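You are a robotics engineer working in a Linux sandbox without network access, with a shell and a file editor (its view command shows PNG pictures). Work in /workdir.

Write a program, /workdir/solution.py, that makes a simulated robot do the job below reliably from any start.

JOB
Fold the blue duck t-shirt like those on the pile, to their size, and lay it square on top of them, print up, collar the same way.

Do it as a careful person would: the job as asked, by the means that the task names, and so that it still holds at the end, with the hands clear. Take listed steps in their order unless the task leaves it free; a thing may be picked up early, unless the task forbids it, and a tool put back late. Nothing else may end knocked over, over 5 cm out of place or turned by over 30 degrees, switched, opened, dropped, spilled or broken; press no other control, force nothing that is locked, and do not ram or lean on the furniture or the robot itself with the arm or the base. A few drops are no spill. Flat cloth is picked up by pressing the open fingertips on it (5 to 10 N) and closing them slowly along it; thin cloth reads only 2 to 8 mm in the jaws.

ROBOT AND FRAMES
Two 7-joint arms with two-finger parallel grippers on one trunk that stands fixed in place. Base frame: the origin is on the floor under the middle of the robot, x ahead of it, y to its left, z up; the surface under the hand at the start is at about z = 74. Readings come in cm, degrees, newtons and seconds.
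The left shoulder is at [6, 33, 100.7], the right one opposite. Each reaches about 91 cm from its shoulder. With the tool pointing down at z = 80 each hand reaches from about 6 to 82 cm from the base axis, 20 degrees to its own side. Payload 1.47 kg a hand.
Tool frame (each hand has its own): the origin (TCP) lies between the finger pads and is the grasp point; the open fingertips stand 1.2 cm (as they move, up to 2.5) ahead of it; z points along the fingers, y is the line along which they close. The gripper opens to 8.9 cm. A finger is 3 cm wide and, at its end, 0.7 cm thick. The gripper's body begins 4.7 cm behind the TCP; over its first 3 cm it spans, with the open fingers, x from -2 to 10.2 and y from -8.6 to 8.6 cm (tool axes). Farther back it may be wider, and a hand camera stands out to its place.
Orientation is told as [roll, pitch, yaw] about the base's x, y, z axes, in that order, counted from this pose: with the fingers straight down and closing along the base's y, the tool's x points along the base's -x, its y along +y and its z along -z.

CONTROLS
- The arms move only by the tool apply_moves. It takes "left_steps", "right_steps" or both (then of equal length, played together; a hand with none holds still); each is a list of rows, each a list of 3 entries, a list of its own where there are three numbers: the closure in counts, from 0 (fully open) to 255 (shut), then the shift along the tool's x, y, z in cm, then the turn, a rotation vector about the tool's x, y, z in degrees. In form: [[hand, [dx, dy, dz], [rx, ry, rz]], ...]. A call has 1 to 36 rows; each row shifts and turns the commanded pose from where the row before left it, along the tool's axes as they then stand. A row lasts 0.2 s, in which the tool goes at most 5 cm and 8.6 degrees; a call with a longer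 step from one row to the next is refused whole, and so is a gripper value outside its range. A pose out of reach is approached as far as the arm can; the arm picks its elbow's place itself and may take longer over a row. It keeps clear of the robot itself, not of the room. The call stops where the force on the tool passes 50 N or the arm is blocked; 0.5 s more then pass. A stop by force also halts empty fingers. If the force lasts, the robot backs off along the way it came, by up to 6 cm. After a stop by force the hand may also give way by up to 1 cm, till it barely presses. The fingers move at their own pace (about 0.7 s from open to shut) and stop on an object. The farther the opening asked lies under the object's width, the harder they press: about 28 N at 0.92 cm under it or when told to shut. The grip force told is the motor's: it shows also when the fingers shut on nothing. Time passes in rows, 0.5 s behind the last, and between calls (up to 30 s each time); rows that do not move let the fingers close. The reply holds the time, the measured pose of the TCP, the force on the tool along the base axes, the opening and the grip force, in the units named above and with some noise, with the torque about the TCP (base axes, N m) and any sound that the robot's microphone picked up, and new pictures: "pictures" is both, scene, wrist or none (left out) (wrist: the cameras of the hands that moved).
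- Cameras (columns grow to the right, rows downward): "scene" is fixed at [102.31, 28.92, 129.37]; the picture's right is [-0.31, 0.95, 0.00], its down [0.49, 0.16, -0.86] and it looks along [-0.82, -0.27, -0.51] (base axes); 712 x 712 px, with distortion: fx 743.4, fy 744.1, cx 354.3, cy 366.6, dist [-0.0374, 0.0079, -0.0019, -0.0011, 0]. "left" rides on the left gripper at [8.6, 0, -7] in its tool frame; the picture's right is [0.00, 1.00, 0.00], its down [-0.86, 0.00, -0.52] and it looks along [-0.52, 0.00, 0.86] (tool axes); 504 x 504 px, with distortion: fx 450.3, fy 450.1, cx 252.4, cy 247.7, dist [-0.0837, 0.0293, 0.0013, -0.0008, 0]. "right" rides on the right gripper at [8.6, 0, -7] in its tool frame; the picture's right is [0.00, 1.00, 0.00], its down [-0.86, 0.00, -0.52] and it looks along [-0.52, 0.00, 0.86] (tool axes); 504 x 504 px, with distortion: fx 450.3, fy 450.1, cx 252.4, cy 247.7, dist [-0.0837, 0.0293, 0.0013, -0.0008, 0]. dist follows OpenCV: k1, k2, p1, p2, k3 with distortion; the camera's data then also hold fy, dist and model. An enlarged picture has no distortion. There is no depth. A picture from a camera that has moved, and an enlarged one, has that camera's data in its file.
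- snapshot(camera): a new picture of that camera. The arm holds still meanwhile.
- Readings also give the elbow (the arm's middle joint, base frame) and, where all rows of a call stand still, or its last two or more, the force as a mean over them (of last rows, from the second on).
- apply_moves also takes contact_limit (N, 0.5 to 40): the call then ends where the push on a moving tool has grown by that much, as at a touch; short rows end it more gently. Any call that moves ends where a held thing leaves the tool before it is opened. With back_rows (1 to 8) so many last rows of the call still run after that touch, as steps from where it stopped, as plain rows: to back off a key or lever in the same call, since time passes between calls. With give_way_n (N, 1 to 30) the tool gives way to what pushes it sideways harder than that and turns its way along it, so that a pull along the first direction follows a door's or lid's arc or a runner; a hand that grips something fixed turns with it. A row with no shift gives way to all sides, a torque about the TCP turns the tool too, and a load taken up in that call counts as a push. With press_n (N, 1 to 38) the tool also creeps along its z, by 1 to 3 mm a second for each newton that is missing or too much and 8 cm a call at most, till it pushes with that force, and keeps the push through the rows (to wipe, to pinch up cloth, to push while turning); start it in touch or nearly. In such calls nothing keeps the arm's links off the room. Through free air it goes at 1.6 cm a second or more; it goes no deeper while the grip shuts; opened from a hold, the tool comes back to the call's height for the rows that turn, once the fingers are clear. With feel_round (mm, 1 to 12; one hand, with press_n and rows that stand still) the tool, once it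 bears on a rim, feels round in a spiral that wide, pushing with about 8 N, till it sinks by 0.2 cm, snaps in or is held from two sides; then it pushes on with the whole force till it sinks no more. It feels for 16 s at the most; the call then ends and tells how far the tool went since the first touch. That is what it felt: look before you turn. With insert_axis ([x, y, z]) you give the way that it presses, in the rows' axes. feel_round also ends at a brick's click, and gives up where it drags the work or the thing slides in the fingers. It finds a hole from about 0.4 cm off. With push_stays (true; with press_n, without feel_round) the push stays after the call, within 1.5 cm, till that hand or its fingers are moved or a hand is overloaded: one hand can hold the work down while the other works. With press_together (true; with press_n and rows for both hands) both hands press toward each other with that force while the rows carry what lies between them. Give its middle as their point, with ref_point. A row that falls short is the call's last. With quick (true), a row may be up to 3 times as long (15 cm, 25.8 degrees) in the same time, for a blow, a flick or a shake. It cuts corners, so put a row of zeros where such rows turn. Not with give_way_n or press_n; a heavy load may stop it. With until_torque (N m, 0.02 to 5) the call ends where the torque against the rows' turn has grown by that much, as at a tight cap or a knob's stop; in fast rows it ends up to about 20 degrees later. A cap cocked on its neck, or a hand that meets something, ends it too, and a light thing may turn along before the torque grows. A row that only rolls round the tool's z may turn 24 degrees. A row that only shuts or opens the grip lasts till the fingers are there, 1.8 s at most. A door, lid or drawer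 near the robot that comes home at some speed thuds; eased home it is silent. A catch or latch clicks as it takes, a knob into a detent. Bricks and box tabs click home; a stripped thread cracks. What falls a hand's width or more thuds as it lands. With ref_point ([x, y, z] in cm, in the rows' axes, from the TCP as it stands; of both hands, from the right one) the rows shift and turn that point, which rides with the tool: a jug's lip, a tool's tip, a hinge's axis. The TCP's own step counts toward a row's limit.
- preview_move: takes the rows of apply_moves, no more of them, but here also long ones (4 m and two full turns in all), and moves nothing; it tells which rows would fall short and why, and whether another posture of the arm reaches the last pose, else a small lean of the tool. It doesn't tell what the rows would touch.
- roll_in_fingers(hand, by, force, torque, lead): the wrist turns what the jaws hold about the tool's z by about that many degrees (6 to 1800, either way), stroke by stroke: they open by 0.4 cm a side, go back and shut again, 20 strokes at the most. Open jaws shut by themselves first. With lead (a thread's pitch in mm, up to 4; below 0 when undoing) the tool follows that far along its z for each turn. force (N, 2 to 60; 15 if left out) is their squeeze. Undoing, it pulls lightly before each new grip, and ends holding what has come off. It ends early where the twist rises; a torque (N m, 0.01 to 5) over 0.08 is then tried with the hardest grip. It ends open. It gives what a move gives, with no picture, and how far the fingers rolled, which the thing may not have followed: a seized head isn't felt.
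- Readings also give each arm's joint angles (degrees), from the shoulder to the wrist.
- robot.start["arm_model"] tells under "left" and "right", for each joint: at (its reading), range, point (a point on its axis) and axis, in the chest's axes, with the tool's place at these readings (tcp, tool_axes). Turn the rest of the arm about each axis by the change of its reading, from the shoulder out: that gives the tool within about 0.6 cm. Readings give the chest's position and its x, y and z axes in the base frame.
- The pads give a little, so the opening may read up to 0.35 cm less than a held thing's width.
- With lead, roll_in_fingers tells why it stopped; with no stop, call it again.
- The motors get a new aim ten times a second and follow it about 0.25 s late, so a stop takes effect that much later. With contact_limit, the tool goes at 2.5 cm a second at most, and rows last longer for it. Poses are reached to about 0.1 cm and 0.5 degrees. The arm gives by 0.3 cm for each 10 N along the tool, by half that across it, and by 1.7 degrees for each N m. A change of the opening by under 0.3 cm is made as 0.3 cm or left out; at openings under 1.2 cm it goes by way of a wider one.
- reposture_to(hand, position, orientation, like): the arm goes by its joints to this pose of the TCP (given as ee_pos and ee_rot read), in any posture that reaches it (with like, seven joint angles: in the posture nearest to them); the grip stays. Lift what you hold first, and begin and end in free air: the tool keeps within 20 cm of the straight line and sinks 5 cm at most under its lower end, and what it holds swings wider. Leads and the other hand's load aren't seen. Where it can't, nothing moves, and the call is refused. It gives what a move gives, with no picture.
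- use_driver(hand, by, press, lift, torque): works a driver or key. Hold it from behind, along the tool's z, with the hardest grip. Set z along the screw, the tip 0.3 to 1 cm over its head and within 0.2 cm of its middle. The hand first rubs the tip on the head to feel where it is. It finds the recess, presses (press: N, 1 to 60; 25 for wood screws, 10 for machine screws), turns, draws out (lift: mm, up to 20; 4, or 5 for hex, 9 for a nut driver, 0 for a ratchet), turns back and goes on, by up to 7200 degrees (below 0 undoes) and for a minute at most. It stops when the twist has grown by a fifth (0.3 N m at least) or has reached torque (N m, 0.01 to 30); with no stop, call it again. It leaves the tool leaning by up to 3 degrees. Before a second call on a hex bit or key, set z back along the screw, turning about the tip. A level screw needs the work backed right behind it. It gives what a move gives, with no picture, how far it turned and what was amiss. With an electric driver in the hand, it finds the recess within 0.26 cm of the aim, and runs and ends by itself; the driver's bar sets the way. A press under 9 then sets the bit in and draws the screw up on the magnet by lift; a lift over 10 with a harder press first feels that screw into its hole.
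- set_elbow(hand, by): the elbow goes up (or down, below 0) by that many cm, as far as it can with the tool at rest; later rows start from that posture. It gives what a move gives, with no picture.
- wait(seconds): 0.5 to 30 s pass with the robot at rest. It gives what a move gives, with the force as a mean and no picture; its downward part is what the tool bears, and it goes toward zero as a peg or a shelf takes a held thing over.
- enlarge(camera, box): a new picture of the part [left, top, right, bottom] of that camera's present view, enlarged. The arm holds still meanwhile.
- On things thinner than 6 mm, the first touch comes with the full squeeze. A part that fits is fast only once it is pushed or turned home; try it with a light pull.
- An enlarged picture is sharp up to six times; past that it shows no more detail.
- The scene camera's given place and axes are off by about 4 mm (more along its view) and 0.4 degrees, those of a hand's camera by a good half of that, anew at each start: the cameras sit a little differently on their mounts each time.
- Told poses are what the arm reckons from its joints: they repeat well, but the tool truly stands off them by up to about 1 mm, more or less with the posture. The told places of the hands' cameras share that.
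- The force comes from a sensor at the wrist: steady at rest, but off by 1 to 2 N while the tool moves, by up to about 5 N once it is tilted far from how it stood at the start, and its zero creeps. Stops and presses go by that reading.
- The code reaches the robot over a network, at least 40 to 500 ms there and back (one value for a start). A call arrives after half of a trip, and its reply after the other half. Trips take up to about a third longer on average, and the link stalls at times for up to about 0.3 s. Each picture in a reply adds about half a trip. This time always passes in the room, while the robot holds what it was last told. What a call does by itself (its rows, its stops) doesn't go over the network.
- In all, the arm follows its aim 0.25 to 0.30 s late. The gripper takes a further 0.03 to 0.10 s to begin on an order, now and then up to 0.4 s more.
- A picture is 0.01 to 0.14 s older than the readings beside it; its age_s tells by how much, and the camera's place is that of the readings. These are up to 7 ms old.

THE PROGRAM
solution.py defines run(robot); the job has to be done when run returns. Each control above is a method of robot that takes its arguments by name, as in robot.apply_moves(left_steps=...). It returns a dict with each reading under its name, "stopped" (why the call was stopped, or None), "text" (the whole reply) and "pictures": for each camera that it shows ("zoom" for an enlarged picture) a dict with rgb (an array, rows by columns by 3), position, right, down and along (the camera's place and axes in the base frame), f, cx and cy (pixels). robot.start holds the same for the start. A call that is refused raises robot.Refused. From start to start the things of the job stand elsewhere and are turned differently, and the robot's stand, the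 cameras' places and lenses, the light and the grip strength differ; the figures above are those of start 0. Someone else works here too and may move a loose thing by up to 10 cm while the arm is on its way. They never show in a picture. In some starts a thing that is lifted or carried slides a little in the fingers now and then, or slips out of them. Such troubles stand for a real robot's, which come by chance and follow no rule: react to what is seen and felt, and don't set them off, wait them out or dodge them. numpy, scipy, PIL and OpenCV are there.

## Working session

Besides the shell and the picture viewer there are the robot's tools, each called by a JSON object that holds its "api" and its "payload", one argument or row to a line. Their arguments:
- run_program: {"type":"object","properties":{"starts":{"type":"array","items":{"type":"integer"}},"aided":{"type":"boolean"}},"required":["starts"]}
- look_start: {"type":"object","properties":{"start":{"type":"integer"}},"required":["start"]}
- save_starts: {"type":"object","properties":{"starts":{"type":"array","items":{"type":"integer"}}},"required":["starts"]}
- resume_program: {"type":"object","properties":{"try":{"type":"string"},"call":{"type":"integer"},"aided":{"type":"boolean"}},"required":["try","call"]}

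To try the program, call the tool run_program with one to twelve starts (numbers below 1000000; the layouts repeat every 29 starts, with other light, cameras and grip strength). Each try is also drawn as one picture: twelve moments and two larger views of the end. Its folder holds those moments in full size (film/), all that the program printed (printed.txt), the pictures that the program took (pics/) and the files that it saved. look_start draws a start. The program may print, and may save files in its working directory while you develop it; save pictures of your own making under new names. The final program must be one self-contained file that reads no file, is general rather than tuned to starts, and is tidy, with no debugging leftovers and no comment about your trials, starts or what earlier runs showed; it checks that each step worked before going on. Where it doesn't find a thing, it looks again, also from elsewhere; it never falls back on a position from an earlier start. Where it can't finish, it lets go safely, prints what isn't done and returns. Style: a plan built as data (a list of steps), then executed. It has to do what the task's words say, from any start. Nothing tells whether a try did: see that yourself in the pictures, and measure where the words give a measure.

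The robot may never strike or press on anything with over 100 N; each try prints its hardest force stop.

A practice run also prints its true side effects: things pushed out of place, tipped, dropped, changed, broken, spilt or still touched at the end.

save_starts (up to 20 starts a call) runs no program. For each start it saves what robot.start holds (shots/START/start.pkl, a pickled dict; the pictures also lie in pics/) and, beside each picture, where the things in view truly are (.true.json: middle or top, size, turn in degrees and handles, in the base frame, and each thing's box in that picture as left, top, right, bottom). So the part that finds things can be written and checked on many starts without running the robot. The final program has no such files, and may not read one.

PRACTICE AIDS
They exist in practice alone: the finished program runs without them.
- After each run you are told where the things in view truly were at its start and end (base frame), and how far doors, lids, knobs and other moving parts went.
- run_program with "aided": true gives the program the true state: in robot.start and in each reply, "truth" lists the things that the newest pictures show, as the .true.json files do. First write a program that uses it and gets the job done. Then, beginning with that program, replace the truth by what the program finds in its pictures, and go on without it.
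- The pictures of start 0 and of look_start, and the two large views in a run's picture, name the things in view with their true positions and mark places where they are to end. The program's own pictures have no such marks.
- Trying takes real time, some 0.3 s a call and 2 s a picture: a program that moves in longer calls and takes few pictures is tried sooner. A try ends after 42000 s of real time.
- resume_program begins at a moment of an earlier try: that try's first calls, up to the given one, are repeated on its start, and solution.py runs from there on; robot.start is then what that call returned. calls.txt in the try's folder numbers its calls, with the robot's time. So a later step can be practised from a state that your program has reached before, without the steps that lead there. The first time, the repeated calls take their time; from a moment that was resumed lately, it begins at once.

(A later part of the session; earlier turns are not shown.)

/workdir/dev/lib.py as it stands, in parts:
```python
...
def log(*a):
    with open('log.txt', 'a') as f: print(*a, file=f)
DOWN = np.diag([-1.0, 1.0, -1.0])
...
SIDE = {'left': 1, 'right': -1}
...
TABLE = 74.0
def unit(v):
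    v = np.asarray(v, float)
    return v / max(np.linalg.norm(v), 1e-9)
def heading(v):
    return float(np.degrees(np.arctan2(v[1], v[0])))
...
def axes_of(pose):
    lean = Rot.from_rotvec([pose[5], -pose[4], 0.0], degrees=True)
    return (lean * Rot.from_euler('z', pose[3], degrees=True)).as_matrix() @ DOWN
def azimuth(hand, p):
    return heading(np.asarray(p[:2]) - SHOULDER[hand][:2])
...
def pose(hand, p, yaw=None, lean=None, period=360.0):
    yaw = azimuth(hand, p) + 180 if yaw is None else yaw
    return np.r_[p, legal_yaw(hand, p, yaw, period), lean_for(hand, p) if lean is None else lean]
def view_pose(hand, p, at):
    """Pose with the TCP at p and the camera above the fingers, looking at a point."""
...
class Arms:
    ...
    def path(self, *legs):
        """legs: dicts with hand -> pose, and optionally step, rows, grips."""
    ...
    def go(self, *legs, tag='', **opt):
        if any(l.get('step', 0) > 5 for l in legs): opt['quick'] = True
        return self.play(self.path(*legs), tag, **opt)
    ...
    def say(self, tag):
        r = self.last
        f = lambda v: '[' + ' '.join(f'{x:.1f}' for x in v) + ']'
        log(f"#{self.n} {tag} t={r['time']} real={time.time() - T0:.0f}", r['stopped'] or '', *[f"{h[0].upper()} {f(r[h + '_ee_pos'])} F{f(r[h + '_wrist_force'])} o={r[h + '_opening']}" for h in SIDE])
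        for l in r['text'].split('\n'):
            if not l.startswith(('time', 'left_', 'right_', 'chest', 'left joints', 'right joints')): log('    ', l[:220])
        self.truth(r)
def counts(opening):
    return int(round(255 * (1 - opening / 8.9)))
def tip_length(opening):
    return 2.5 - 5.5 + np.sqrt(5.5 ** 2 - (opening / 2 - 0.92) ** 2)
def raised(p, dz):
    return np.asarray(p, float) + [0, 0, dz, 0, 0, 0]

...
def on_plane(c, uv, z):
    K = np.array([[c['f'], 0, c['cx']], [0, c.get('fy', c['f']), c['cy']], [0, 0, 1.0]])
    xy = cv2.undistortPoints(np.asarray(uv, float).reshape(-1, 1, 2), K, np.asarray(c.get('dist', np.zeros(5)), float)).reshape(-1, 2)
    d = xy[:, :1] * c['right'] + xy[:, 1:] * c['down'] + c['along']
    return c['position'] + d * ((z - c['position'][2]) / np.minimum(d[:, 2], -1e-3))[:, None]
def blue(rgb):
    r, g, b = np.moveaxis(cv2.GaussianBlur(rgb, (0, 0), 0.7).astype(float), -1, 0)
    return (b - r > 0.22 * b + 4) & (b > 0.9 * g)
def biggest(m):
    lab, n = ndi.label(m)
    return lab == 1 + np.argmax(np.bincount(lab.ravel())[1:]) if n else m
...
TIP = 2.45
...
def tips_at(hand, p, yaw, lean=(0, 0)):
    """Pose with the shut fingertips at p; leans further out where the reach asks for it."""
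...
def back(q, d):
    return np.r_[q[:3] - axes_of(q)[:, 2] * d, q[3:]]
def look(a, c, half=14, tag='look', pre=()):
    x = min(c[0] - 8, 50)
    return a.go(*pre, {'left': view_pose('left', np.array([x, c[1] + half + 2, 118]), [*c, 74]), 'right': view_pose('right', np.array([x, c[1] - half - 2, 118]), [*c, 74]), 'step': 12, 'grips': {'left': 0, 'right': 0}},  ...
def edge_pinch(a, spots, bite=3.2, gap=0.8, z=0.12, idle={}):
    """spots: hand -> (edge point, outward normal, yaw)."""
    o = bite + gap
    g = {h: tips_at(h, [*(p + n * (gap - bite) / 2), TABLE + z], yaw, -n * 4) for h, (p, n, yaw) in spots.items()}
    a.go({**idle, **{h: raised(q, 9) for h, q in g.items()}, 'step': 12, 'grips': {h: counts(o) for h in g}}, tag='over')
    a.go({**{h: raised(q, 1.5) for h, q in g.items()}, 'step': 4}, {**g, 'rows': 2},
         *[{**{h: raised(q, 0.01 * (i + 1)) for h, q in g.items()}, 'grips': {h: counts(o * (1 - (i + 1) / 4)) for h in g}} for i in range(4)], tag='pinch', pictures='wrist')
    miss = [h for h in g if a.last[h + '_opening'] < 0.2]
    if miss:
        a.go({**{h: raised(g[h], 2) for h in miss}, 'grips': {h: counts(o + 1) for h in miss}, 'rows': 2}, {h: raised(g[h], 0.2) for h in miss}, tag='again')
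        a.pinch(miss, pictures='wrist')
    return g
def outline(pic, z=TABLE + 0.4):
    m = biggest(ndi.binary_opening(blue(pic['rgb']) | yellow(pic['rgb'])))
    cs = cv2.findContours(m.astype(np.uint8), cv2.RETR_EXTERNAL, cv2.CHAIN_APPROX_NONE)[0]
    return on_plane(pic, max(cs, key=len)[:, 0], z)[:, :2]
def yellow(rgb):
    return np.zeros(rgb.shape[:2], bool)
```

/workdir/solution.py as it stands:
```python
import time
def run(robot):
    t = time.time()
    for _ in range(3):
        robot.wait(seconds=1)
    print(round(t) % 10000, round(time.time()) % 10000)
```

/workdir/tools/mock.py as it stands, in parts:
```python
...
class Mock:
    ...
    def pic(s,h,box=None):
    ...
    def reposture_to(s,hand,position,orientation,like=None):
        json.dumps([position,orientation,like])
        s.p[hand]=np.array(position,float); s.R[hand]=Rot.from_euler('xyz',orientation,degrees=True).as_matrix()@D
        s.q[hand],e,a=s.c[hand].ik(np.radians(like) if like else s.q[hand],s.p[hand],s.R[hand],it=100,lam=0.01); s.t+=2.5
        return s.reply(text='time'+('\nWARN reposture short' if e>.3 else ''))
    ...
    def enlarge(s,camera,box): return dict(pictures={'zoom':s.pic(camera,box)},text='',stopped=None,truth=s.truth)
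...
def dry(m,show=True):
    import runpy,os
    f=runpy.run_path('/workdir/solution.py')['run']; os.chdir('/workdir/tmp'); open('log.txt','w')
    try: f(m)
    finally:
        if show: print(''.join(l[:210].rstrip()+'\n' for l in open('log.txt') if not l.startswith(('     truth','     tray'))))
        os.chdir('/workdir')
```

```bash
cd /workdir && python3 - <<'EOF'
s=open('dev/lib.py').read()
i=s.index('def edge_pinch'); 
s=s[:i]+'''def outline(pic, z=TABLE + 0.4):
    m = biggest(ndi.binary_opening(blue(pic['rgb'])))
    cs = cv2.findContours(m.astype(np.uint8), cv2.RETR_EXTERNAL, cv2.CHAIN_APPROX_NONE)[0]
    return on_plane(pic, max(cs, key=len)[:, 0], z)[:, :2]
def square_up(a, h, q):
    like = [-SIDE[h] * azimuth(h, q), 5, 0, 100, 0, 70, SIDE[h] * (q[3] - azimuth(h, q)) - 180]
    a.last = a.robot.reposture_to(hand=h, position=q[:3].tolist(), orientation=Rot.from_matrix(axes_of(q) @ DOWN).as_euler('xyz', degrees=True).tolist(), like=[float(x) for x in like])
    a.aim[h] = np.array(q); a.n += 1; a.say('square')
def low_corner(q, opening):
    R = axes_of(q)
    return -R[2, 2] * tip_length(opening) + abs(R[2, 0]) * 1.1 + abs(R[2, 1]) * (opening / 2 + 0.7)
def on_table(h, p, yaw, lean, opening, z=TABLE):
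    q = np.r_[p, 0, yaw, lean]
    q[:2] -= axes_of(q)[:2, 2] * TIP
    q[2] = z + low_corner(q, opening)
    return q
def edge_pinch(a, spots, bite=3.2, gap=0.8, z=0.05, idle={}, tag='pinch'):
    """spots: hand -> (edge point, outward normal, yaw, lean)."""
    o = bite + gap
    at = lambda t: {h: on_table(h, p + n * ((gap - bite) / 2 - 0.35 * o * t), yaw, lean, o * (1 - t), TABLE + z) for h, (p, n, yaw, lean) in spots.items()}
    g = at(0)
    a.go({**idle, **{h: raised(q, 7) for h, q in g.items()}, 'step': 12, 'grips': {h: counts(o) for h in g}}, tag='over')
    a.go({**{h: raised(q, 1.0) for h, q in g.items()}, 'step': 4}, {**g, 'rows': 2},
         *[{**at(t), 'grips': {h: counts(o * (1 - t)) for h in g}} for t in (0.25, 0.5, 0.75, 1)], tag=tag, pictures='wrist')
    return at(1)
'''
s=s.replace("""o={r[h + '_opening']}" for h in SIDE])""","""o={r[h + '_opening']} j{np.round(r[h + '_joint angles'][:3]).astype(int)}" for h in SIDE])""")
open('dev/lib.py','w').write(s)
EOF
cat > dev/e5.py <<'EOF'
def run(robot):
    a = Arms(robot)
    N, A = np.array([34.5, -2.3]), unit([41.8, 2.6]); U = np.array([-A[1], A[0]]); az = heading(A)
    W = lambda s, u: N + A * s + U * u
    def coords(pic): P = outline(pic, TABLE + 0.8) - N; return P @ A, P @ U
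    yaw = {h: az + 180 * SIDE[h] for h in SIDE}
    side = {h: U * SIDE[h] for h in SIDE}
    def let_go(end, o=4.5):
        return [{**{h: raised(q, 0.15) for h, q in end.items()}, 'grips': {h: counts(o) for h in end}}, {h: raised(q, 0.3) for h, q in end.items()},
                {h: raised(back(q, 4), 1.5) for h, q in end.items()}, {h: raised(back(q, 4), 6) for h, q in end.items()}]
    def arc(ends, n, height):
        return [{h: tips_at(h, [*(p0 + (p1 - p0) * (1 - np.cos(np.pi * t)) / 2), TABLE + z0 + (z1 - z0) * t + height * np.sin(np.pi * t)], y, l0 + (l1 - l0) * t)
                 for h, (p0, p1, z0, z1, y, l0, l1) in ends.items()} for t in np.linspace(0, 1, n + 1)[1:]]
    square_up(a, 'right', pose('right', [46, -26, 98], yaw['right']))
    square_up(a, 'left', pose('left', [46, 24, 98], yaw['left']))
    O = np.zeros(2)
    edge_pinch(a, {'left': (np.array([47.5, 20.0]), U, yaw['left'], O), 'right': (np.array([47.0, -20.6]), -U, yaw['right'], O)}, tag='sleeves')
    st = {h: tips_at(h, [*W(11.5, 21.8 * SIDE[h]), TABLE + 2.5], yaw[h], O) for h in SIDE}
    legs = [{**st, 'rows': 3}]
    for h in SIDE:
        s = SIDE[h]
        f = arc({h: (W(11.5, 21.8 * s), W(11.5, -3.5 * s), 2.5, 1.6, yaw[h], O, side[h] * 20)}, 9, 8)
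        away = pose(h, [*W(12, 24 * s), 96], yaw[h])
        a.go(*legs, *f, *let_go(f[-1]), {h: away}, tag='sleeve ' + h)
        legs = []
    r = look(a, W(21, 0), half=12)
    spots = {}
    for h in SIDE:
        s, u = coords(r['pictures'][h]); end = np.percentile(s, 97)
        e = (u * SIDE[h])[np.abs(s - end + 2.2) < 0.7].max()
        log('hem', h, end, e)
        spots[h] = (W(end - 2.2, e * SIDE[h]), side[h], yaw[h], A * 8)
    edge_pinch(a, spots, tag='hem')
    f = arc({h: (spots[h][0] - side[h] * 2.6, W(39.8, 5.2 * SIDE[h]), 0.3, 1.6, yaw[h], A * 8, A * 12 - side[h] * 12) for h in SIDE}, 6, 3.5)
    a.go(*f, tag='hem fold', pictures='wrist')
    out = {h: f[-1][h] + np.r_[side[h] * 1.5, 9, 0, 0, 0] for h in SIDE}
    a.go({**{h: raised(f[-1][h], 0.15) for h in SIDE}, 'grips': {h: counts(3) for h in SIDE}}, {h: raised(f[-1][h], 0.3) for h in SIDE}, out, tag='hem go')
    r = look(a, W(21, 0), half=12)
    robot.enlarge(camera='left', box=[90, 40, 410, 360])
    s, u = coords(r['pictures']['left'])
    log('widths', [(k, u[np.abs(s - k) < 1].min().round(1), u[np.abs(s - k) < 1].max().round(1)) for k in range(4, 42, 6)])
    if np.ptp(u[s > 34]) > 26: return
    yw = {'left': az + 270, 'right': az - 270}
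    top = {h: s[np.abs(u - 6.6 * SIDE[h]) < 0.5].min() for h in SIDE}
    edge_pinch(a, {h: (W(top[h], 6.6 * SIDE[h]), -A, yw[h], -side[h] * 16) for h in SIDE}, bite=4.5, tag='collar')
    f = arc({h: (W(top[h] + 3.7, 6.6 * SIDE[h]), W(38, 6.6 * SIDE[h]), 0.5, 2.6, yw[h], -side[h] * 16, -side[h] * 16) for h in SIDE}, 12, 12)
    a.go(*f, *let_go(f[-1], 5), tag='half')
    r = look(a, W(30, 0), half=12)
    robot.enlarge(camera='left', box=[130, 110, 370, 350])
    s, u = coords(r['pictures']['right'])
    e = s[np.abs(u) < 2].min(); mid = (np.percentile(u, 3) + np.percentile(u, 97)) / 2
    log('packet', e, s.max(), u.min(), u.max())
    h, y, th = 'right', az - 90, 52
    def scoop(s, o, z=0.05):
        q = on_table(h, O, y, A * th, o, TABLE + z); R = axes_of(q)
        q[:2] = W(s, mid) - R[:2, 2] * tip_length(o) + A * (o / 2) * np.cos(np.radians(th))
        return q
    a.go({h: raised(scoop(e - 2, 6), 8), 'step': 12, 'grips': {h: counts(6)}, 'left': view_pose('left', np.array([*W(e + 2, 30), 100]), [*W(e + 6, 0), 80])}, tag='to scoop')
    a.go({h: raised(scoop(e - 1.5, 6), 1)}, {h: scoop(e - 1, 6), 'rows': 2}, {h: scoop(e + 2.5, 6), 'rows': 4, 'left': a.aim['left']}, tag='scoop', pictures='wrist')
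    a.go(*[{h: scoop(e + 2.5 + t, 6 * (1 - t)), 'grips': {h: counts(6 * (1 - t))}} for t in (0.25, 0.5, 0.75, 1)], {'left': a.aim['left']}, tag='shut', pictures='wrist')
    up = tips_at(h, [*W(e + 6, mid), 99], y, A * 70)
    a.go({h: up, 'step': 3.5, 'left': view_pose('left', np.array([*W(e + 6, 36), 104]), [*W(e + 10, 0), 91])}, {'rows': 1}, tag='lift', pictures='both')
    xf, py, pz = 64.2, -83.4, 79.0
    X = np.array([1.0, 0])
    P = lambda x, z, t: tips_at(h, [x, py, z], -90, X * t)
    a.go({h: tips_at(h, [58, -45, 106], -90, X * 65)}, {h: P(xf - 6, 103, 65)}, {h: P(xf - 6, pz + 17, 65)}, {h: P(xf - 10, pz + 9, 60), 'step': 3}, {h: P(xf - 17.5, pz + 0.8, 55), 'step': 2.5}, tag='lay', pictures='wrist')
    q = a.aim[h]
    a.go({h: raised(q, 0.9), 'grips': {h: counts(2.6)}, 'rows': 2}, {h: raised(q, 0.9) - [6, 0, 0, 0, 0, 0], 'step': 2}, {h: raised(q, 12) - [6, 0, 0, 0, 0, 0]},
         {h: view_pose(h, np.array([50, -78, 108]), [54, py, 80]), 'grips': {h: 0}}, tag='off', pictures='wrist')
    a.go({h: view_pose(h, np.array([32, -62, 92]), [54, py, 79])}, tag='side', pictures='wrist')
EOF
cat dev/lib.py dev/e5.py > solution.py; cat > tmp/d5.py <<'EOF'
import sys; sys.path.insert(0,'/workdir/tools')
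import mock, numpy as np, cv2
B=mock.B; P=mock.PPC
def tex(pts):
    t=np.zeros(((B[1]-B[0])*P,(B[3]-B[2])*P,3),np.uint8); t[:]=(200,160,100)
    cv2.fillPoly(t,[np.array([[(B[3]-y)*P,(B[1]-x)*P] for x,y in pts],np.int32)],(50,110,160)); return t
T=[tex([(35,6),(76,16),(76,-15),(35,-11)]),tex([(35,6),(76,9),(76,-9),(35,-11)]),tex([(57,8),(76,9),(76,-9),(57,-10)])]
m=mock.Mock(1,tex=T[0],q={'left':[20,-20,0,130,0,50,-60],'right':[20,-20,0,130,0,50,60]})
raw=m.apply_moves; n=[0]
def am(**k):
    n[0]+=1; m.tex=T[0 if n[0]<7 else 1 if n[0]<12 else 2]; return raw(**k)
m.apply_moves=am
mock.dry(m)
EOF
python3 tmp/d5.py | sed 's/F\[0.0 0.0 0.0\] //g'
```

```text
#1 square t=2.5 real=0  L [48.6 17.5 105.0] o=8.9 j[ 20 -20   0] R [46.0 -26.0 98.0] o=8.9 j[ 10 -12   0]
#2 square t=5.0 real=0  L [46.0 24.0 98.0] o=8.9 j[ 13 -12   0] R [46.0 -26.0 98.0] o=8.9 j[ 10 -12   0]
#3 over t=6.3 real=0  L [47.6 18.8 83.4] o=4.01 j[16  6  3] R [46.9 -19.4 83.4] o=4.01 j[14  5  5]
#4 sleeves t=8.8 real=0  L [47.7 17.4 76.5] o=0.4 j[17 17  3] R [46.8 -18.0 76.5] o=0.4 j[15 15  5]
#5 sleeve left t=14.5 real=0  L [45.0 22.4 96.0] o=4.5 j[ 16 -12  -1] R [47.3 -23.3 79.0] o=0.4 j[10 10  3]
     WARN arms close -1.9 row 15 wrist/wrist
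#6 sleeve right t=19.6 real=0  L [45.0 22.4 96.0] o=4.5 j[ 16 -12  -1] R [48.0 -25.5 96.0] o=4.5 j[12 -8 -2]
     WARN arms close -1.1 row 11 knuckle/wrist
#7 look t=21.1 real=0  L [47.5 13.0 118.0] o=8.9 j[ 29 -32  -6] R [47.5 -15.0 118.0] o=8.9 j[ 23 -34  -4]
hem left 41.99835913408979 15.314257536083979
hem right 41.92347508097213 15.301770153149437
#8 over t=22.8 real=0  L [73.0 14.2 83.6] o=4.01 j[ 24  48 -11] R [74.7 -13.9 83.6] o=4.01 j[20 52 -7]
#9 hem t=25.3 real=0  L [73.1 12.8 76.6] o=0.4 j[ 24  55 -10] R [74.6 -12.5 76.6] o=0.4 j[21 58 -7]
#10 hem fold t=27.4 real=1  L [73.4 5.8 77.9] o=0.4 j[23 53 -4] R [74.1 -5.6 77.9] o=0.4 j[20 56  0]
     WARN arms close 0.1 row 5 knuckle/knuckle
#11 hem go t=29.1 real=1  L [73.3 7.3 86.9] o=3.0 j[23 44 -5] R [74.2 -7.0 86.9] o=3.0 j[19 47  0]
     WARN arms close 0.1 row 0 knuckle/knuckle
#12 look t=30.8 real=1  L [47.5 13.0 118.0] o=8.9 j[ 22 -32  -1] R [47.5 -15.0 118.0] o=8.9 j[ 15 -34   2]
widths [(4, np.float64(-8.7), np.float64(8.4)), (10, np.float64(-8.7), np.float64(8.4)), (16, np.float64(-8.8), np.float64(8.5)), (22, np.float64(-8.9), np.float64(8.6)), (28, np.float64(-9.0), np.float64(8.6))
#13 over t=33.1 real=1  L [36.8 5.1 83.5] o=5.31 j[ 3 -3 37] R [36.9 -9.4 83.5] o=5.31 j[-3 -7 37]
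#14 collar t=35.6 real=1  L [38.7 5.2 76.7] o=0.4 j[ 5 14 33] R [38.8 -9.3 76.7] o=0.4 j[-2 11 35]
#15 half t=39.9 real=1  L [71.9 8.4 88.8] o=4.99 j[ 4 50 21] R [72.7 -8.4 88.8] o=4.99 j[ 4 53 22]
#16 look t=42.2 real=1  L [50.0 13.6 118.0] o=8.9 j[-11 -35  25] R [50.0 -14.4 118.0] o=8.9 j[-14 -36  26]
packet 22.32146107313856 41.79617051255013 -9.405411444345324 8.645655501676325
#17 to scoop t=43.9 real=1  L [56.9 29.1 100.0] o=8.9 j[ -7  -1 -10] R [55.0 -1.4 86.2] o=6.0 j[-78 -44 118]
#18 scoop t=46.4 real=1  L [56.9 29.1 100.0] o=8.9 j[ -7  -1 -10] R [59.5 -1.1 78.2] o=6.0 j[-96 -56 131]
#19 shut t=48.3 real=1  L [56.9 29.1 100.0] o=8.9 j[ -7  -1 -10] R [58.4 -1.2 76.1] o=0.4 j[-95 -59 132]
     WARN right knuckle low 73.7 row 3
#20 lift t=50.8 real=1  L [60.5 35.4 104.0] o=8.9 j[-13   9 -15] R [60.5 -1.1 99.8] o=0.4 j[-74 -50 104]
#21 lay t=57.5 real=2  L [60.5 35.4 104.0] o=8.9 j[-13   9 -15] R [44.7 -83.4 81.2] o=0.4 j[-175   94  -98]
     WARN right SHORT 113.5 row 28 at [ 45. -83.  81.]
     WARN right stretched j4=-3 row 23
     WARN right joint 4 at -3 row 23
     WARN right knuckle low 58.0 row 26
     WARN fast joint 122 row 27
#22 off t=63.8 real=2  L [60.5 35.4 104.0] o=8.9 j[-13   9 -15] R [50.0 -78.0 108.0] o=8.9 j[-175 -116 -175]
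     WARN right camera low 59.5 row 22
     WARN right joint 1 at -175 row 0
     WARN right stretched j4=-3 row 0
     WARN right SHORT 111.2 row 0 at [ 45. -83.  82.]
     WARN fast joint 230 row 18
#23 side t=66.1 real=2  L [60.5 35.4 104.0] o=8.9 j[-13   9 -15] R [32.0 -62.0 92.0] o=8.9 j[-169 -116 -175]
     WARN right camera low 59.5 row 0
     WARN right joint 1 at -175 row 0
     WARN right stretched j4=-3 row 0
     WARN right SHORT 68.5 row 0 at [ 47. -76. 106.]
```

```bash
cd /workdir && cat > tmp/k2.py <<'EOF'
import sys; sys.path.insert(0,'/workdir/tools')
import mock, numpy as np, os
os.chdir('/workdir/tmp'); exec(open('/workdir/dev/lib.py').read())
def log(*a): pass
X=np.array([1.,0])
for yaw in (-90,-270):
 for th,tr in ((45,25),(52,30)):
  for (sx,sy),(px,py) in (((57,-1),(53.7,-83.4)),((57,-12),(58,-99)),((55,15),(43,-64)),((64,-10),(63,-87))):
    m=mock.Mock(1,render=False); a=Arms(m); h='right'
    a.go({'left':pose('left',[40,50,105])})
    square_up(a,h,pose(h,[sx-4,sy,95],yaw)); out=[]
    for q in (tips_at(h,[sx,sy,75],yaw,X*th),tips_at(h,[sx,sy,103],yaw,X*tr),tips_at(h,[sx,-40,106],yaw,X*tr),tips_at(h,[px+3,py,97],yaw,X*th),tips_at(h,[px-7,py,80],yaw,X*th)):
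        r=a.go({h:q}); out.append((np.round(r['right_joint angles']).astype(int).tolist(),np.round(q[4:]).tolist()))
    print(yaw,th,(sx,sy),(px,py),out[0][0],out[3],out[4],[w for w in m.warn if 'right' in w][:2])
EOF
python3 tmp/k2.py
```

```text
-90 45 (57, -1) (53.7, -83.4) [90, 59, -66, 114, -84, -15, 55] ([-48, 66, -52, 34, -90, -81, 13], [45.0, 0.0]) ([-49, 70, -46, 64, -85, -75, -22], [45.0, 0.0]) ['WARN right knuckle low 75.3 row 5', 'WARN right joint 6 at -90 row 5']
-90 45 (57, -12) (58, -99) [46, 27, -22, 125, -132, 15, 68] ([94, -74, -112, 57, -25, 27, -151], [59.0, -17.0]) ([86, -82, -116, 59, -25, 38, -158], [48.0, -5.0]) ['WARN right knuckle low 75.3 row 5']
-90 45 (55, 15) (43, -64) [80, 51, -36, 99, -44, 17, 12] ([32, -50, -77, 141, -36, 24, -114], [45.0, 0.0]) ([29, -53, -108, 154, -50, 6, -130], [45.0, 0.0]) ['WARN right knuckle low 75.3 row 5']
-90 45 (64, -10) (63, -87) [73, 55, -57, 123, -33, -23, -8] ([-38, 51, -25, 57, 66, 57, -169], [46.0, -1.0]) ([-81, 54, 36, 86, 26, 26, -175], [45.0, 0.0]) ['WARN right knuckle low 75.3 row 5', 'WARN right joint 7 at -169 row 8']
-90 52 (57, -1) (53.7, -83.4) [79, 43, -44, 115, -112, 11, 72] ([70, -67, -99, 93, -38, 34, -127], [52.0, 0.0]) ([57, -79, -109, 107, -46, 23, -139], [52.0, 0.0]) ['WARN right knuckle low 74.2 row 6']
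-90 52 (57, -12) (58, -99) [44, 26, -16, 129, -137, 27, 75] ([91, -80, -103, 57, -30, 27, -153], [65.0, -15.0]) ([83, -88, -107, 58, -29, 40, -160], [54.0, -3.0]) ['WARN right knuckle low 74.2 row 6']
-90 52 (55, 15) (43, -64) [88, 56, -44, 99, -52, 15, 25] ([33, -61, -82, 143, -52, 21, -107], [52.0, 0.0]) ([25, -68, -112, 152, -68, 9, -124], [52.0, 0.0]) ['WARN right knuckle low 74.2 row 6']
-90 52 (64, -10) (63, -87) [82, 70, -66, 125, -28, -32, 2] ([-36, 50, -28, 60, 77, 58, -175], [52.0, 0.0]) ([-93, 62, 51, 89, 15, 21, -175], [52.0, 0.0]) ['WARN right knuckle low 74.2 row 6', 'WARN right joint 7 at -175 row 7']
-270 45 (57, -1) (53.7, -83.4) [90, 53, -57, 126, -26, -12, 175] ([74, -63, -101, 88, -38, 41, 56], [45.0, 0.0]) ([60, -73, -110, 106, -46, 27, 47], [45.0, 0.0]) ['WARN right joint 7 at 175 row 4', 'WARN right knuckle low 75.3 row 5']
-270 45 (57, -12) (58, -99) [87, 57, -66, 139, -31, -31, 175] ([92, -82, -98, 54, -48, 32, 38], [59.0, -17.0]) ([83, -90, -101, 57, -46, 44, 30], [48.0, -5.0]) ['WARN right joint 7 at 175 row 4', 'WARN right knuckle low 75.3 row 5']
-270 45 (55, 15) (43, -64) [89, 57, -46, 101, -19, 12, 175] ([36, -63, -78, 138, -55, 32, 79], [45.0, 0.0]) ([25, -67, -107, 150, -74, 18, 67], [45.0, 0.0]) ['WARN right joint 7 at 175 row 4', 'WARN right knuckle low 75.3 row 5']
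-270 45 (64, -10) (63, -87) [73, 55, -57, 123, -33, -22, 172] ([-38, 51, -25, 57, 66, 57, 11], [46.0, -1.0]) ([-42, 50, -20, 81, 78, 50, -16], [45.0, 0.0]) ['WARN right knuckle low 75.3 row 5', 'WARN right joint 7 at 172 row 5']
-270 52 (57, -1) (53.7, -83.4) [98, 64, -62, 129, -14, -18, 175] ([70, -80, -88, 91, -59, 43, 63], [52.0, 0.0]) ([54, -93, -100, 105, -66, 34, 52], [52.0, 0.0]) ['WARN right joint 7 at 175 row 4', 'WARN right knuckle low 74.2 row 6']
-270 52 (57, -12) (58, -99) [93, 68, -66, 141, -18, -37, 175] ([92, -95, -77, 54, -67, 38, 39], [65.0, -15.0]) ([82, -103, -81, 55, -63, 51, 30], [54.0, -3.0]) ['WARN right joint 7 at 175 row 4', 'WARN right knuckle low 74.2 row 6']
-270 52 (55, 15) (43, -64) [99, 66, -55, 103, -9, 8, 175] ([37, -82, -80, 140, -74, 38, 86], [52.0, 0.0]) ([17, -90, -109, 149, -86, 31, 65], [52.0, 0.0]) ['WARN right joint 7 at 175 row 4', 'WARN right knuckle low 74.2 row 6']
-270 52 (64, -10) (63, -87) [81, 67, -63, 126, -23, -30, 175] ([-32, 52, -37, 60, 84, 62, 4], [52.0, 0.0]) ([-36, 53, -32, 83, 96, 59, -25], [52.0, 0.0]) ['WARN right joint 7 at 175 row 5', 'WARN right knuckle low 74.2 row 6']
```

```bash
cd /workdir && python3 - <<'EOF'
s=open('dev/e5.py').read()
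s=s.replace("""TABLE + 2.5], yaw[h], O) for h in SIDE}""","""TABLE + 2.5], yaw[h], -side[h] * (22 if h == 'right' else 0)) for h in SIDE}""")
s=s.replace("""2.5, 1.6, yaw[h], O, side[h] * 20)}, 9, 8)
        away = pose(h, [*W(12, 24 * s), 96], yaw[h])""","""2.5, 1.6, yaw[h], st[h][4:], side[h] * 14)}, 9, 8)
        away = pose(h, [*W(14, 31 * s), 96], yaw[h])""")
i=s.index("    f = arc({h: (spots[h][0] - side[h] * 2.6"); j=s.index("    r = look(a, W(21, 0), half=12)\n    robot.enlarge")
s=s[:i]+"""    for h in SIDE:
        f = arc({h: (spots[h][0] - side[h] * 2.6, W(39.8, 5.0 * SIDE[h]), 0.3, 1.6, yaw[h], A * 8, A * 12 + side[h] * (-5 if h == 'left' else 10))}, 6, 3.5)
        a.go(*f, tag='hem fold', pictures='wrist')
        a.go(*let_go(f[-1], 3.5), {h: tips_at(h, [*W(28, 22 * SIDE[h]), 94], yaw[h]), 'step': 8}, tag='hem go')
"""+s[j:]
s=s.replace("az - 90, 52","az - 270, 30").replace("[*W(e + 6, mid), 99], y, A * 70)","[*W(e + 6, mid), 100], y, A * 35)")
s=s.replace("tips_at(h, [x, py, z], -90, X * t)","tips_at(h, [x, py, z], -270, X * t)").replace("[58, -45, 106], -90, X * 65","[58, -45, 106], -270, X * 30").replace("103, 65)","103, 35)").replace("pz + 17, 65)","pz + 17, 35)").replace("pz + 9, 60)","pz + 9, 38)").replace("pz + 0.8, 55)","pz + 0.8, 40)").replace("xf - 6","xf - 4").replace("P(xf - 10,","P(xf - 9,")
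s=s.replace("{h: scoop(e + 2.5, 6), 'rows': 4","{h: scoop(e + 0.3, 6), 'rows': 2").replace("scoop(e + 2.5 + t,","scoop(e + 0.3 + 3 * t,")
s=s.replace("    a.go({h: raised(scoop(e - 2, 6), 8)","    square_up(a, h, pose(h, [*W(e + 2, mid - 12), 98], y))\n    a.go({h: raised(scoop(e - 2, 6), 8)")
s=s.replace("[*W(e + 2, 30), 100]), [*W(e + 6, 0), 80]","[*W(e + 2, 27), 100]), [*W(e + 6, 0), 76]")
open('dev/e5.py','w').write(s)
s=open('dev/lib.py').read()
s=s.replace("_joint angles'][:3])","_joint angles'])")
open('dev/lib.py','w').write(s)
EOF
cat dev/lib.py dev/e5.py > solution.py; sed -i 's/n\[0\]<7 else 1 if n\[0\]<12/n[0]<7 else 1 if n[0]<14/' tmp/d5.py; python3 tmp/d5.py | sed 's/F\[0.0 0.0 0.0\] //g'
```

```text
#1 square t=2.5 real=0  L [48.6 17.5 105.0] o=8.9 j[ 20 -20   0 130   0  50 -60] R [46.0 -26.0 98.0] o=8.9 j[ 10 -12   0 128   0  64   6]
#2 square t=5.0 real=0  L [46.0 24.0 98.0] o=8.9 j[ 13 -12   0 127   0  64  16] R [46.0 -26.0 98.0] o=8.9 j[ 10 -12   0 128   0  64   6]
#3 over t=6.3 real=0  L [47.6 18.8 83.4] o=4.01 j[ 16   6   3 134  -1  40  23] R [46.9 -19.4 83.4] o=4.01 j[ 14   5   5 135  -1  40  15]
#4 sleeves t=8.8 real=0  L [47.7 17.4 76.5] o=0.4 j[ 17  17   3 134  -2  29  26] R [46.8 -18.0 76.5] o=0.4 j[ 15  15   5 136  -3  28  18]
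#5 sleeve left t=14.7 real=0  L [46.5 29.5 96.0] o=4.5 j[ 11 -11  -6 130  -1  61  10] R [47.4 -24.3 78.8] o=0.4 j[ -9  12  13 138  34  36 -28]
#6 sleeve right t=20.0 real=0  L [46.5 29.5 96.0] o=4.5 j[ 11 -11  -6 130  -1  61  10] R [50.4 -32.4 96.0] o=4.5 j[ -2  -4   2 123   0  61  -3]
#7 look t=21.5 real=0  L [47.5 13.0 118.0] o=8.9 j[ 26 -32  -4 131  17  40 -13] R [47.5 -15.0 118.0] o=8.9 j[ 12 -34   5 131  27  43 -20]
hem left 41.99835913408984 15.314257536083979
hem right 41.92347508097214 15.301770153149445
#8 over t=23.2 real=0  L [73.0 14.2 83.6] o=4.01 j[22 48 -9 72  5 54 18] R [74.7 -13.9 83.6] o=4.01 j[13 52  4 64 -6 57 15]
#9 hem t=25.7 real=0  L [73.1 12.8 76.6] o=0.4 j[23 55 -8 71  5 47 19] R [74.6 -12.5 76.6] o=0.4 j[15 58  4 64 -7 50 17]
#10 hem fold t=27.8 real=1  L [73.4 5.3 78.0] o=0.4 j[27 56 -7 68  6 43 23] R [74.6 -12.5 76.6] o=0.4 j[15 58  4 64 -7 50 17]
#11 hem go t=30.3 real=1  L [61.1 21.4 96.5] o=3.49 j[ 21  18 -11  94   4  68  13] R [74.6 -12.5 76.6] o=0.4 j[15 58  4 64 -7 50 17]
#12 hem fold t=32.4 real=1  L [61.1 21.4 96.5] o=3.49 j[ 21  18 -11  94   4  68  13] R [73.8 -4.5 77.9] o=0.4 j[ 28  60  -3  61 -15  49  32]
#13 hem go t=34.9 real=1  L [61.1 21.4 96.5] o=3.49 j[ 21  18 -11  94   4  68  13] R [63.8 -22.5 96.5] o=3.49 j[ 9 23  1 87 -1 70  7]
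#14 look t=36.4 real=1  L [47.5 13.0 118.0] o=8.9 j[ 28 -32  -6 131  15  39 -11] R [47.5 -15.0 118.0] o=8.9 j[ 13 -34   4 131  26  43 -19]
widths [(4, np.float64(-8.7), np.float64(8.4)), (10, np.float64(-8.7), np.float64(8.4)), (16, np.float64(-8.8), np.float64(8.5)), (22, np.float64(-8.9), np.float64(8.6)), (28, np.float64(-9.0), np.float64(8.6))
#15 over t=38.7 real=1  L [36.8 5.1 83.5] o=5.31 j[ 11  -3  29 147  29  27 108] R [36.9 -9.4 83.5] o=5.31 j[ -5  -7  39 150  35  33  90]
#16 collar t=41.2 real=1  L [38.7 5.2 76.7] o=0.4 j[ 12  13  27 145  27  14 105] R [38.8 -9.3 76.7] o=0.4 j[ -4  11  36 148  26  17  93]
#17 half t=45.5 real=1  L [71.9 8.4 88.8] o=4.99 j[  8  49  14  61   5  65 109] R [72.7 -8.4 88.8] o=4.99 j[  3  53  24  57  -4  67 105]
#18 look t=47.8 real=1  L [50.0 13.6 118.0] o=8.9 j[ -2 -33  19 132  40  34 -29] R [50.0 -14.4 118.0] o=8.9 j[-17 -36  28 131  51  41 -37]
packet 22.321461073138614 41.79617051255028 -9.405411444345297 8.64565550167646
#19 square t=50.3 real=1  L [50.0 13.6 118.0] o=8.9 j[ -2 -33  19 132  40  34 -29] R [59.5 -13.1 98.0] o=8.9 j[ 20  19   0  90   0  71 107]
#20 to scoop t=51.6 real=1  L [57.1 26.2 100.0] o=8.9 j[ 10  -5 -19 134  83  52 -75] R [56.4 -1.3 85.7] o=6.0 j[ 43  20 -10 120 -39  18 155]
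#21 scoop t=53.7 real=1  L [57.1 26.2 100.0] o=8.9 j[ 10  -5 -19 134  83  52 -75] R [58.6 -1.2 77.7] o=6.0 j[ 44  34 -15 114 -44   9 163]
#22 shut t=55.6 real=1  L [57.1 26.2 100.0] o=8.9 j[ 10  -5 -19 134  83  52 -75] R [58.9 -1.2 76.5] o=0.4 j[ 45  36 -16 113 -45   8 164]
#23 lift t=58.3 real=1  L [60.5 35.4 104.0] o=8.9 j[ -1  10 -28 120  88  83 -69] R [61.4 -1.0 102.0] o=0.4 j[ 37  12  -4 105 -29  35 140]
#24 lay t=65.2 real=1  L [60.5 35.4 104.0] o=8.9 j[ -1  10 -28 120  88  83 -69] R [45.1 -83.4 81.7] o=0.4 j[-29  42 -40 101  84  57 -25]
#25 off t=69.3 real=2  L [60.5 35.4 104.0] o=8.9 j[ -1  10 -28 120  88  83 -69] R [50.0 -78.0 108.0] o=8.9 j[ 15   9 -63 109  12  30  -8]
#26 side t=71.6 real=2  L [60.5 35.4 104.0] o=8.9 j[ -1  10 -28 120  88  83 -69] R [32.0 -62.0 92.0] o=8.9 j[ -42  -17  -12  180 -175   72  175]
     WARN fast joint 83 row 2
     WARN right joint 5 at -175 row 5
     WARN right SHORT 5.0 row 6 at [ 32. -62.  92.]
     WARN right near its base 2.8 row 6
```

```bash
cd /workdir && sed -i "s/np.array(\[32, -62, 92\]), \[54, py, 79\]/np.array([47, -62, 98]), [54, py, 79]/" dev/e5.py && cat dev/lib.py dev/e5.py > solution.py; python3 tmp/d5.py | sed 's/F\[0.0 0.0 0.0\] //g' | tail -5
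```

```text
#24 lay t=65.2 real=1  L [60.5 35.4 104.0] o=8.9 j[ -1  10 -28 120  88  83 -69] R [45.1 -83.4 81.7] o=0.4 j[-29  42 -40 101  84  57 -25]
#25 off t=69.3 real=1  L [60.5 35.4 104.0] o=8.9 j[ -1  10 -28 120  88  83 -69] R [50.0 -78.0 108.0] o=8.9 j[ 15   9 -63 109  12  30  -8]
#26 side t=71.2 real=1  L [60.5 35.4 104.0] o=8.9 j[ -1  10 -28 120  88  83 -69] R [47.0 -62.0 98.0] o=8.9 j[  13  -15  -38  147 -123   45  111]
     WARN fast joint 41 row 0
```

{"api": "resume_program", "payload": {
  "try": "009_start1",
  "call": 22,
  "aided": true
}}

```text
start 1: the program ran to its end; ended at 179 s after 28 calls; force stops 0; side effects: none; picture: runs/013_start1/film.png
truly, at the start (base frame, cm): blue duck t-shirt middle [56.1, -3.5, 77.5], its own corners (two of the hem, then the upper outer ends) [[60.1, -5.2, 74.6], [54.3, -5.8, 74.5], [48.8, -9.0, 74.5], [59.7, 1.4, 74.5]], the middle of its top edge [50.2, -3.7, 76.6], 20% lying open; washing tray middle [56.3, -4.6, 77.2], turned -73.0 degrees
truly, at the end (base frame, cm): blue duck t-shirt middle [53.3, -83.8, 80.4], its own corners (two of the hem, then the upper outer ends) [[60.9, -80.1, 79.2], [59.8, -86.7, 79.0], [53.0, -81.8, 79.0], [57.2, -84.7, 82.7]], the middle of its top edge [63.7, -87.7, 78.9], 23% lying open; washing tray middle [56.2, -52.0, 77.2], turned -90.0 degrees; folded green t-shirt middle [54.1, -83.5, 77.1], turned -89.0 degrees; folded red t-shirt middle [54.0, -84.3, 75.0], turned -91.0 degrees
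```

```bash
cd /workdir && grep -v "tray" runs/013_start1/log.txt | sed 's/np.float64//g; s/ j\[[^]]*\]//g' | cut -c1-200; ls runs/013_start1/pics | grep png | tr '\n' ' '
```

```text
#1 square t=93.2 real=600  L [34.3 10.1 91.0] F[0.1 0.0 -0.3] o=2.56 R [46.1 -26.1 98.0] F[0.4 -0.1 0.0] o=2.56
#2 square t=97.2 real=612  L [46.0 24.0 98.1] F[0.2 -0.3 0.0] o=2.56 R [46.0 -26.0 98.0] F[0.4 -0.4 -0.1] o=2.56
#3 over t=98.6 real=616  L [47.6 18.8 83.4] F[0.3 0.3 0.3] o=4.04 R [46.9 -19.4 83.5] F[0.2 -0.5 0.2] o=4.04
#4 sleeves t=101.1 real=681  L [47.9 17.5 76.9] F[-0.2 2.0 8.3] o=0.36 R [47.1 -18.0 76.8] F[-1.3 -1.4 8.2] o=0.4
     truth [[76.3, 14.4, 74.2], [75.8, -12.5, 74.2], [48.5, -18.7, 74.1], [47.1, 17.4, 74.6]] [36.2, -2.3, 74.2] 0.87 76.6
#5 sleeve left t=108.1 real=932  L [46.6 29.5 96.1] F[0.0 0.3 -0.2] o=4.44 R [47.4 -24.3 78.7] F[0.0 -0.2 0.4] o=0.36
#6 sleeve right t=114.2 real=1052  L [46.6 29.4 96.0] F[0.0 -0.2 0.1] o=4.44 R [50.5 -32.3 96.0] F[0.0 -0.6 0.5] o=4.52
#7 look t=116.5 real=1064  L [47.5 13.0 117.9] F[-0.1 0.2 -0.2] o=8.88 R [47.5 -15.1 117.9] F[0.2 -1.1 0.3] o=8.88
     truth [[73.1, 12.0, 76.2], [72.8, -12.7, 74.5], [46.7, -0.9, 77.1], [45.3, -3.6, 75.9]] [37.4, -6.3, 74.2] 0.49 78.4
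hem left 40.5114854016857 12.880098034298852
hem right 40.706725352890246 13.262025177253308
#8 over t=118.6 real=1073  L [71.8 11.7 83.9] F[0.5 0.3 1.2] o=4.04 R [73.5 -11.8 84.0] F[0.4 0.5 2.2] o=4.04
#9 hem t=121.1 real=1131  L [72.0 10.4 77.0] F[-0.3 1.6 6.2] o=0.44 R [73.5 -10.7 76.9] F[0.4 -1.6 5.1] o=0.48
     truth [[73.1, 10.2, 75.6], [72.8, -10.8, 74.2], [46.8, -1.0, 77.0], [45.4, -3.6, 75.8]] [37.4, -6.3, 74.2] 0.48 78.5
#10 hem fold t=124.3 real=1252  L [73.4 5.4 78.1] F[0.2 0.1 0.1] o=0.44 R [73.5 -10.7 76.9] F[0.6 -0.9 4.9] o=0.48
     truth [[74.6, 5.1, 76.7], [72.8, -10.8, 74.2], [47.3, -1.0, 77.0], [45.7, -3.5, 75.7]] [37.3, -5.9, 74.2] 0.46 78.4
#11 hem go t=126.9 real=1342  L [61.0 21.4 96.5] F[0.2 -0.2 -0.2] o=3.44 R [73.5 -10.7 76.9] F[0.5 -1.3 5.0] o=0.48
#12 hem fold t=129.8 real=1445  L [61.1 21.4 96.5] F[0.0 0.2 0.5] o=3.44 R [73.8 -4.6 77.9] F[0.3 0.0 0.8] o=0.44
     truth [[74.5, 4.5, 76.2], [73.5, -5.1, 75.2], [47.3, -1.0, 77.0], [45.7, -3.5, 75.7]] [37.3, -5.9, 74.2] 0.44 78.4
#13 hem go t=132.5 real=1499  L [61.1 21.4 96.5] F[0.2 0.1 0.3] o=3.44 R [63.8 -22.6 96.5] F[0.3 0.0 0.1] o=3.44
#14 look t=134.8 real=1510  L [47.5 13.0 117.9] F[-0.1 0.0 -0.2] o=8.88 R [47.6 -15.0 117.9] F[0.2 -0.8 0.6] o=8.88
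     truth [[74.5, 4.5, 76.2], [74.5, -4.7, 76.2], [47.3, -1.0, 77.0], [45.7, -3.5, 75.7]] [37.3, -5.9, 74.2] 0.44 78.4
widths [(4, (-7.5), (7.4)), (10, (-8.3), (8.2)), (16, (-8.8), (8.0)), (22, (-9.0), (8.4)), (28, (-8.6), (8.6)), (34, (-7.9), (8.5)), (40, (-6.9), (8.9))]
#15 over t=138.7 real=1521  L [40.3 5.4 83.4] F[0.0 0.3 0.4] o=5.28 R [38.1 -9.4 83.5] F[-0.3 -0.5 0.2] o=5.28
#16 collar t=141.7 real=1607  L [42.2 5.3 77.0] F[-0.7 0.5 8.5] o=0.44 R [40.2 -9.3 77.0] F[-0.3 0.2 6.9] o=0.48
     truth [[74.4, 4.9, 75.8], [74.5, -4.7, 76.2], [47.3, -1.0, 77.2], [45.6, -3.6, 75.7]] [38.5, -6.1, 75.0] 0.43 78.5
#17 half t=147.1 real=1802  L [71.9 8.4 88.7] F[0.2 0.4 0.3] o=4.96 R [72.7 -8.5 88.6] F[-0.2 0.0 0.1] o=4.96
#18 look t=149.4 real=1814  L [49.9 13.6 117.9] F[-0.1 0.0 0.2] o=8.88 R [49.9 -14.5 117.9] F[0.6 -0.9 0.6] o=8.84
     truth [[74.3, 4.9, 75.5], [74.5, -2.3, 75.5], [67.8, 3.5, 74.4], [71.2, -1.1, 75.7]] [72.3, -4.3, 79.1] 0.22 80.3
packet 23.657815889064157 45.01608559206713 -9.551401148328052 9.109990164389746
#19 square t=154.0 real=1832  L [49.9 13.6 117.8] F[-0.1 0.5 -0.1] o=8.88 R [60.8 -12.9 97.9] F[0.1 0.0 0.2] o=8.84
#20 to scoop t=156.2 real=1840  L [58.3 26.1 100.0] F[0.0 0.5 0.0] o=8.88 R [57.9 -1.2 85.8] F[0.2 -0.7 0.3] o=5.96
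#21 scoop t=159.1 real=1879  L [58.3 26.3 100.0] F[0.1 0.2 0.1] o=8.88 R [60.0 -1.0 77.7] F[0.4 -0.6 0.6] o=5.96
     truth [[74.3, 4.9, 75.5], [74.5, -2.3, 75.5], [67.8, 3.5, 74.4], [71.2, -1.1, 75.7]] [72.3, -4.3, 79.1] 0.22 80.3
#22 shut t=161.2 real=1922  L [58.3 26.2 100.1] F[0.2 0.7 0.1] o=8.88 R [60.3 -0.9 76.8] F[-1.3 -0.8 4.5] o=0.64
     truth [[74.3, 4.9, 75.5], [74.4, -2.3, 75.6], [67.8, 3.6, 74.4], [70.9, -1.2, 75.7]] [72.2, -4.1, 79.3] 0.21 80.5
#23 lift t=164.2 real=2029  L [61.8 35.5 104.0] F[0.3 0.5 -0.2] o=8.88 R [62.8 -0.8 102.0] F[0.7 -0.6 -0.5] o=0.48
     truth [[64.3, 1.7, 83.2], [66.1, -3.5, 85.7], [63.4, 1.7, 91.9], [68.1, -1.8, 90.1]] [70.3, -5.2, 83.7] 0.11 102.7
#24 lay t=171.6 real=2409  L [61.8 35.5 104.0] F[-0.2 0.3 -0.1] o=8.88 R [45.1 -83.4 81.7] F[1.2 -1.0 1.0] o=0.48
     truth [[60.8, -80.0, 79.3], [59.8, -86.7, 79.3], [53.0, -81.7, 79.0], [56.9, -84.7, 82.7]] [63.5, -87.8, 78.9] 0.22 83.3
#25 off t=176.2 real=2516  L [61.8 35.5 104.0] F[-0.3 0.1 0.2] o=8.88 R [50.0 -78.0 108.0] F[1.1 -0.5 0.0] o=8.88
     truth [[60.9, -80.1, 79.2], [59.8, -86.7, 79.0], [53.0, -81.8, 79.0], [57.2, -84.7, 82.7]] [63.7, -87.7, 78.9] 0.23 83.3
#26 side t=178.3 real=2524  L [61.8 35.5 104.1] F[0.2 0.3 -0.5] o=8.88 R [47.0 -62.1 98.0] F[1.8 -1.0 -0.3] o=8.88
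     truth [[60.9, -80.1, 79.2], [59.8, -86.7, 79.0], [53.0, -81.8, 79.0], [57.2, -84.7, 82.7]] [63.7, -87.7, 78.9] 0.23 83.3
041_left.png 041_right.png 046_left.png 046_right.png 048_left.png 048_right.png 050_left.png 052_right.png 055_left.png 055_right.png 056_zoom.png 059_left.png 059_right.png 062_left.png 062_right.png 063_zoom.png 067_left.png 067_right.png 068_left.png 068_right.png 069_left.png 069_right.png 069_scene.png 070_right.png 071_right.png 073_right.png 
```

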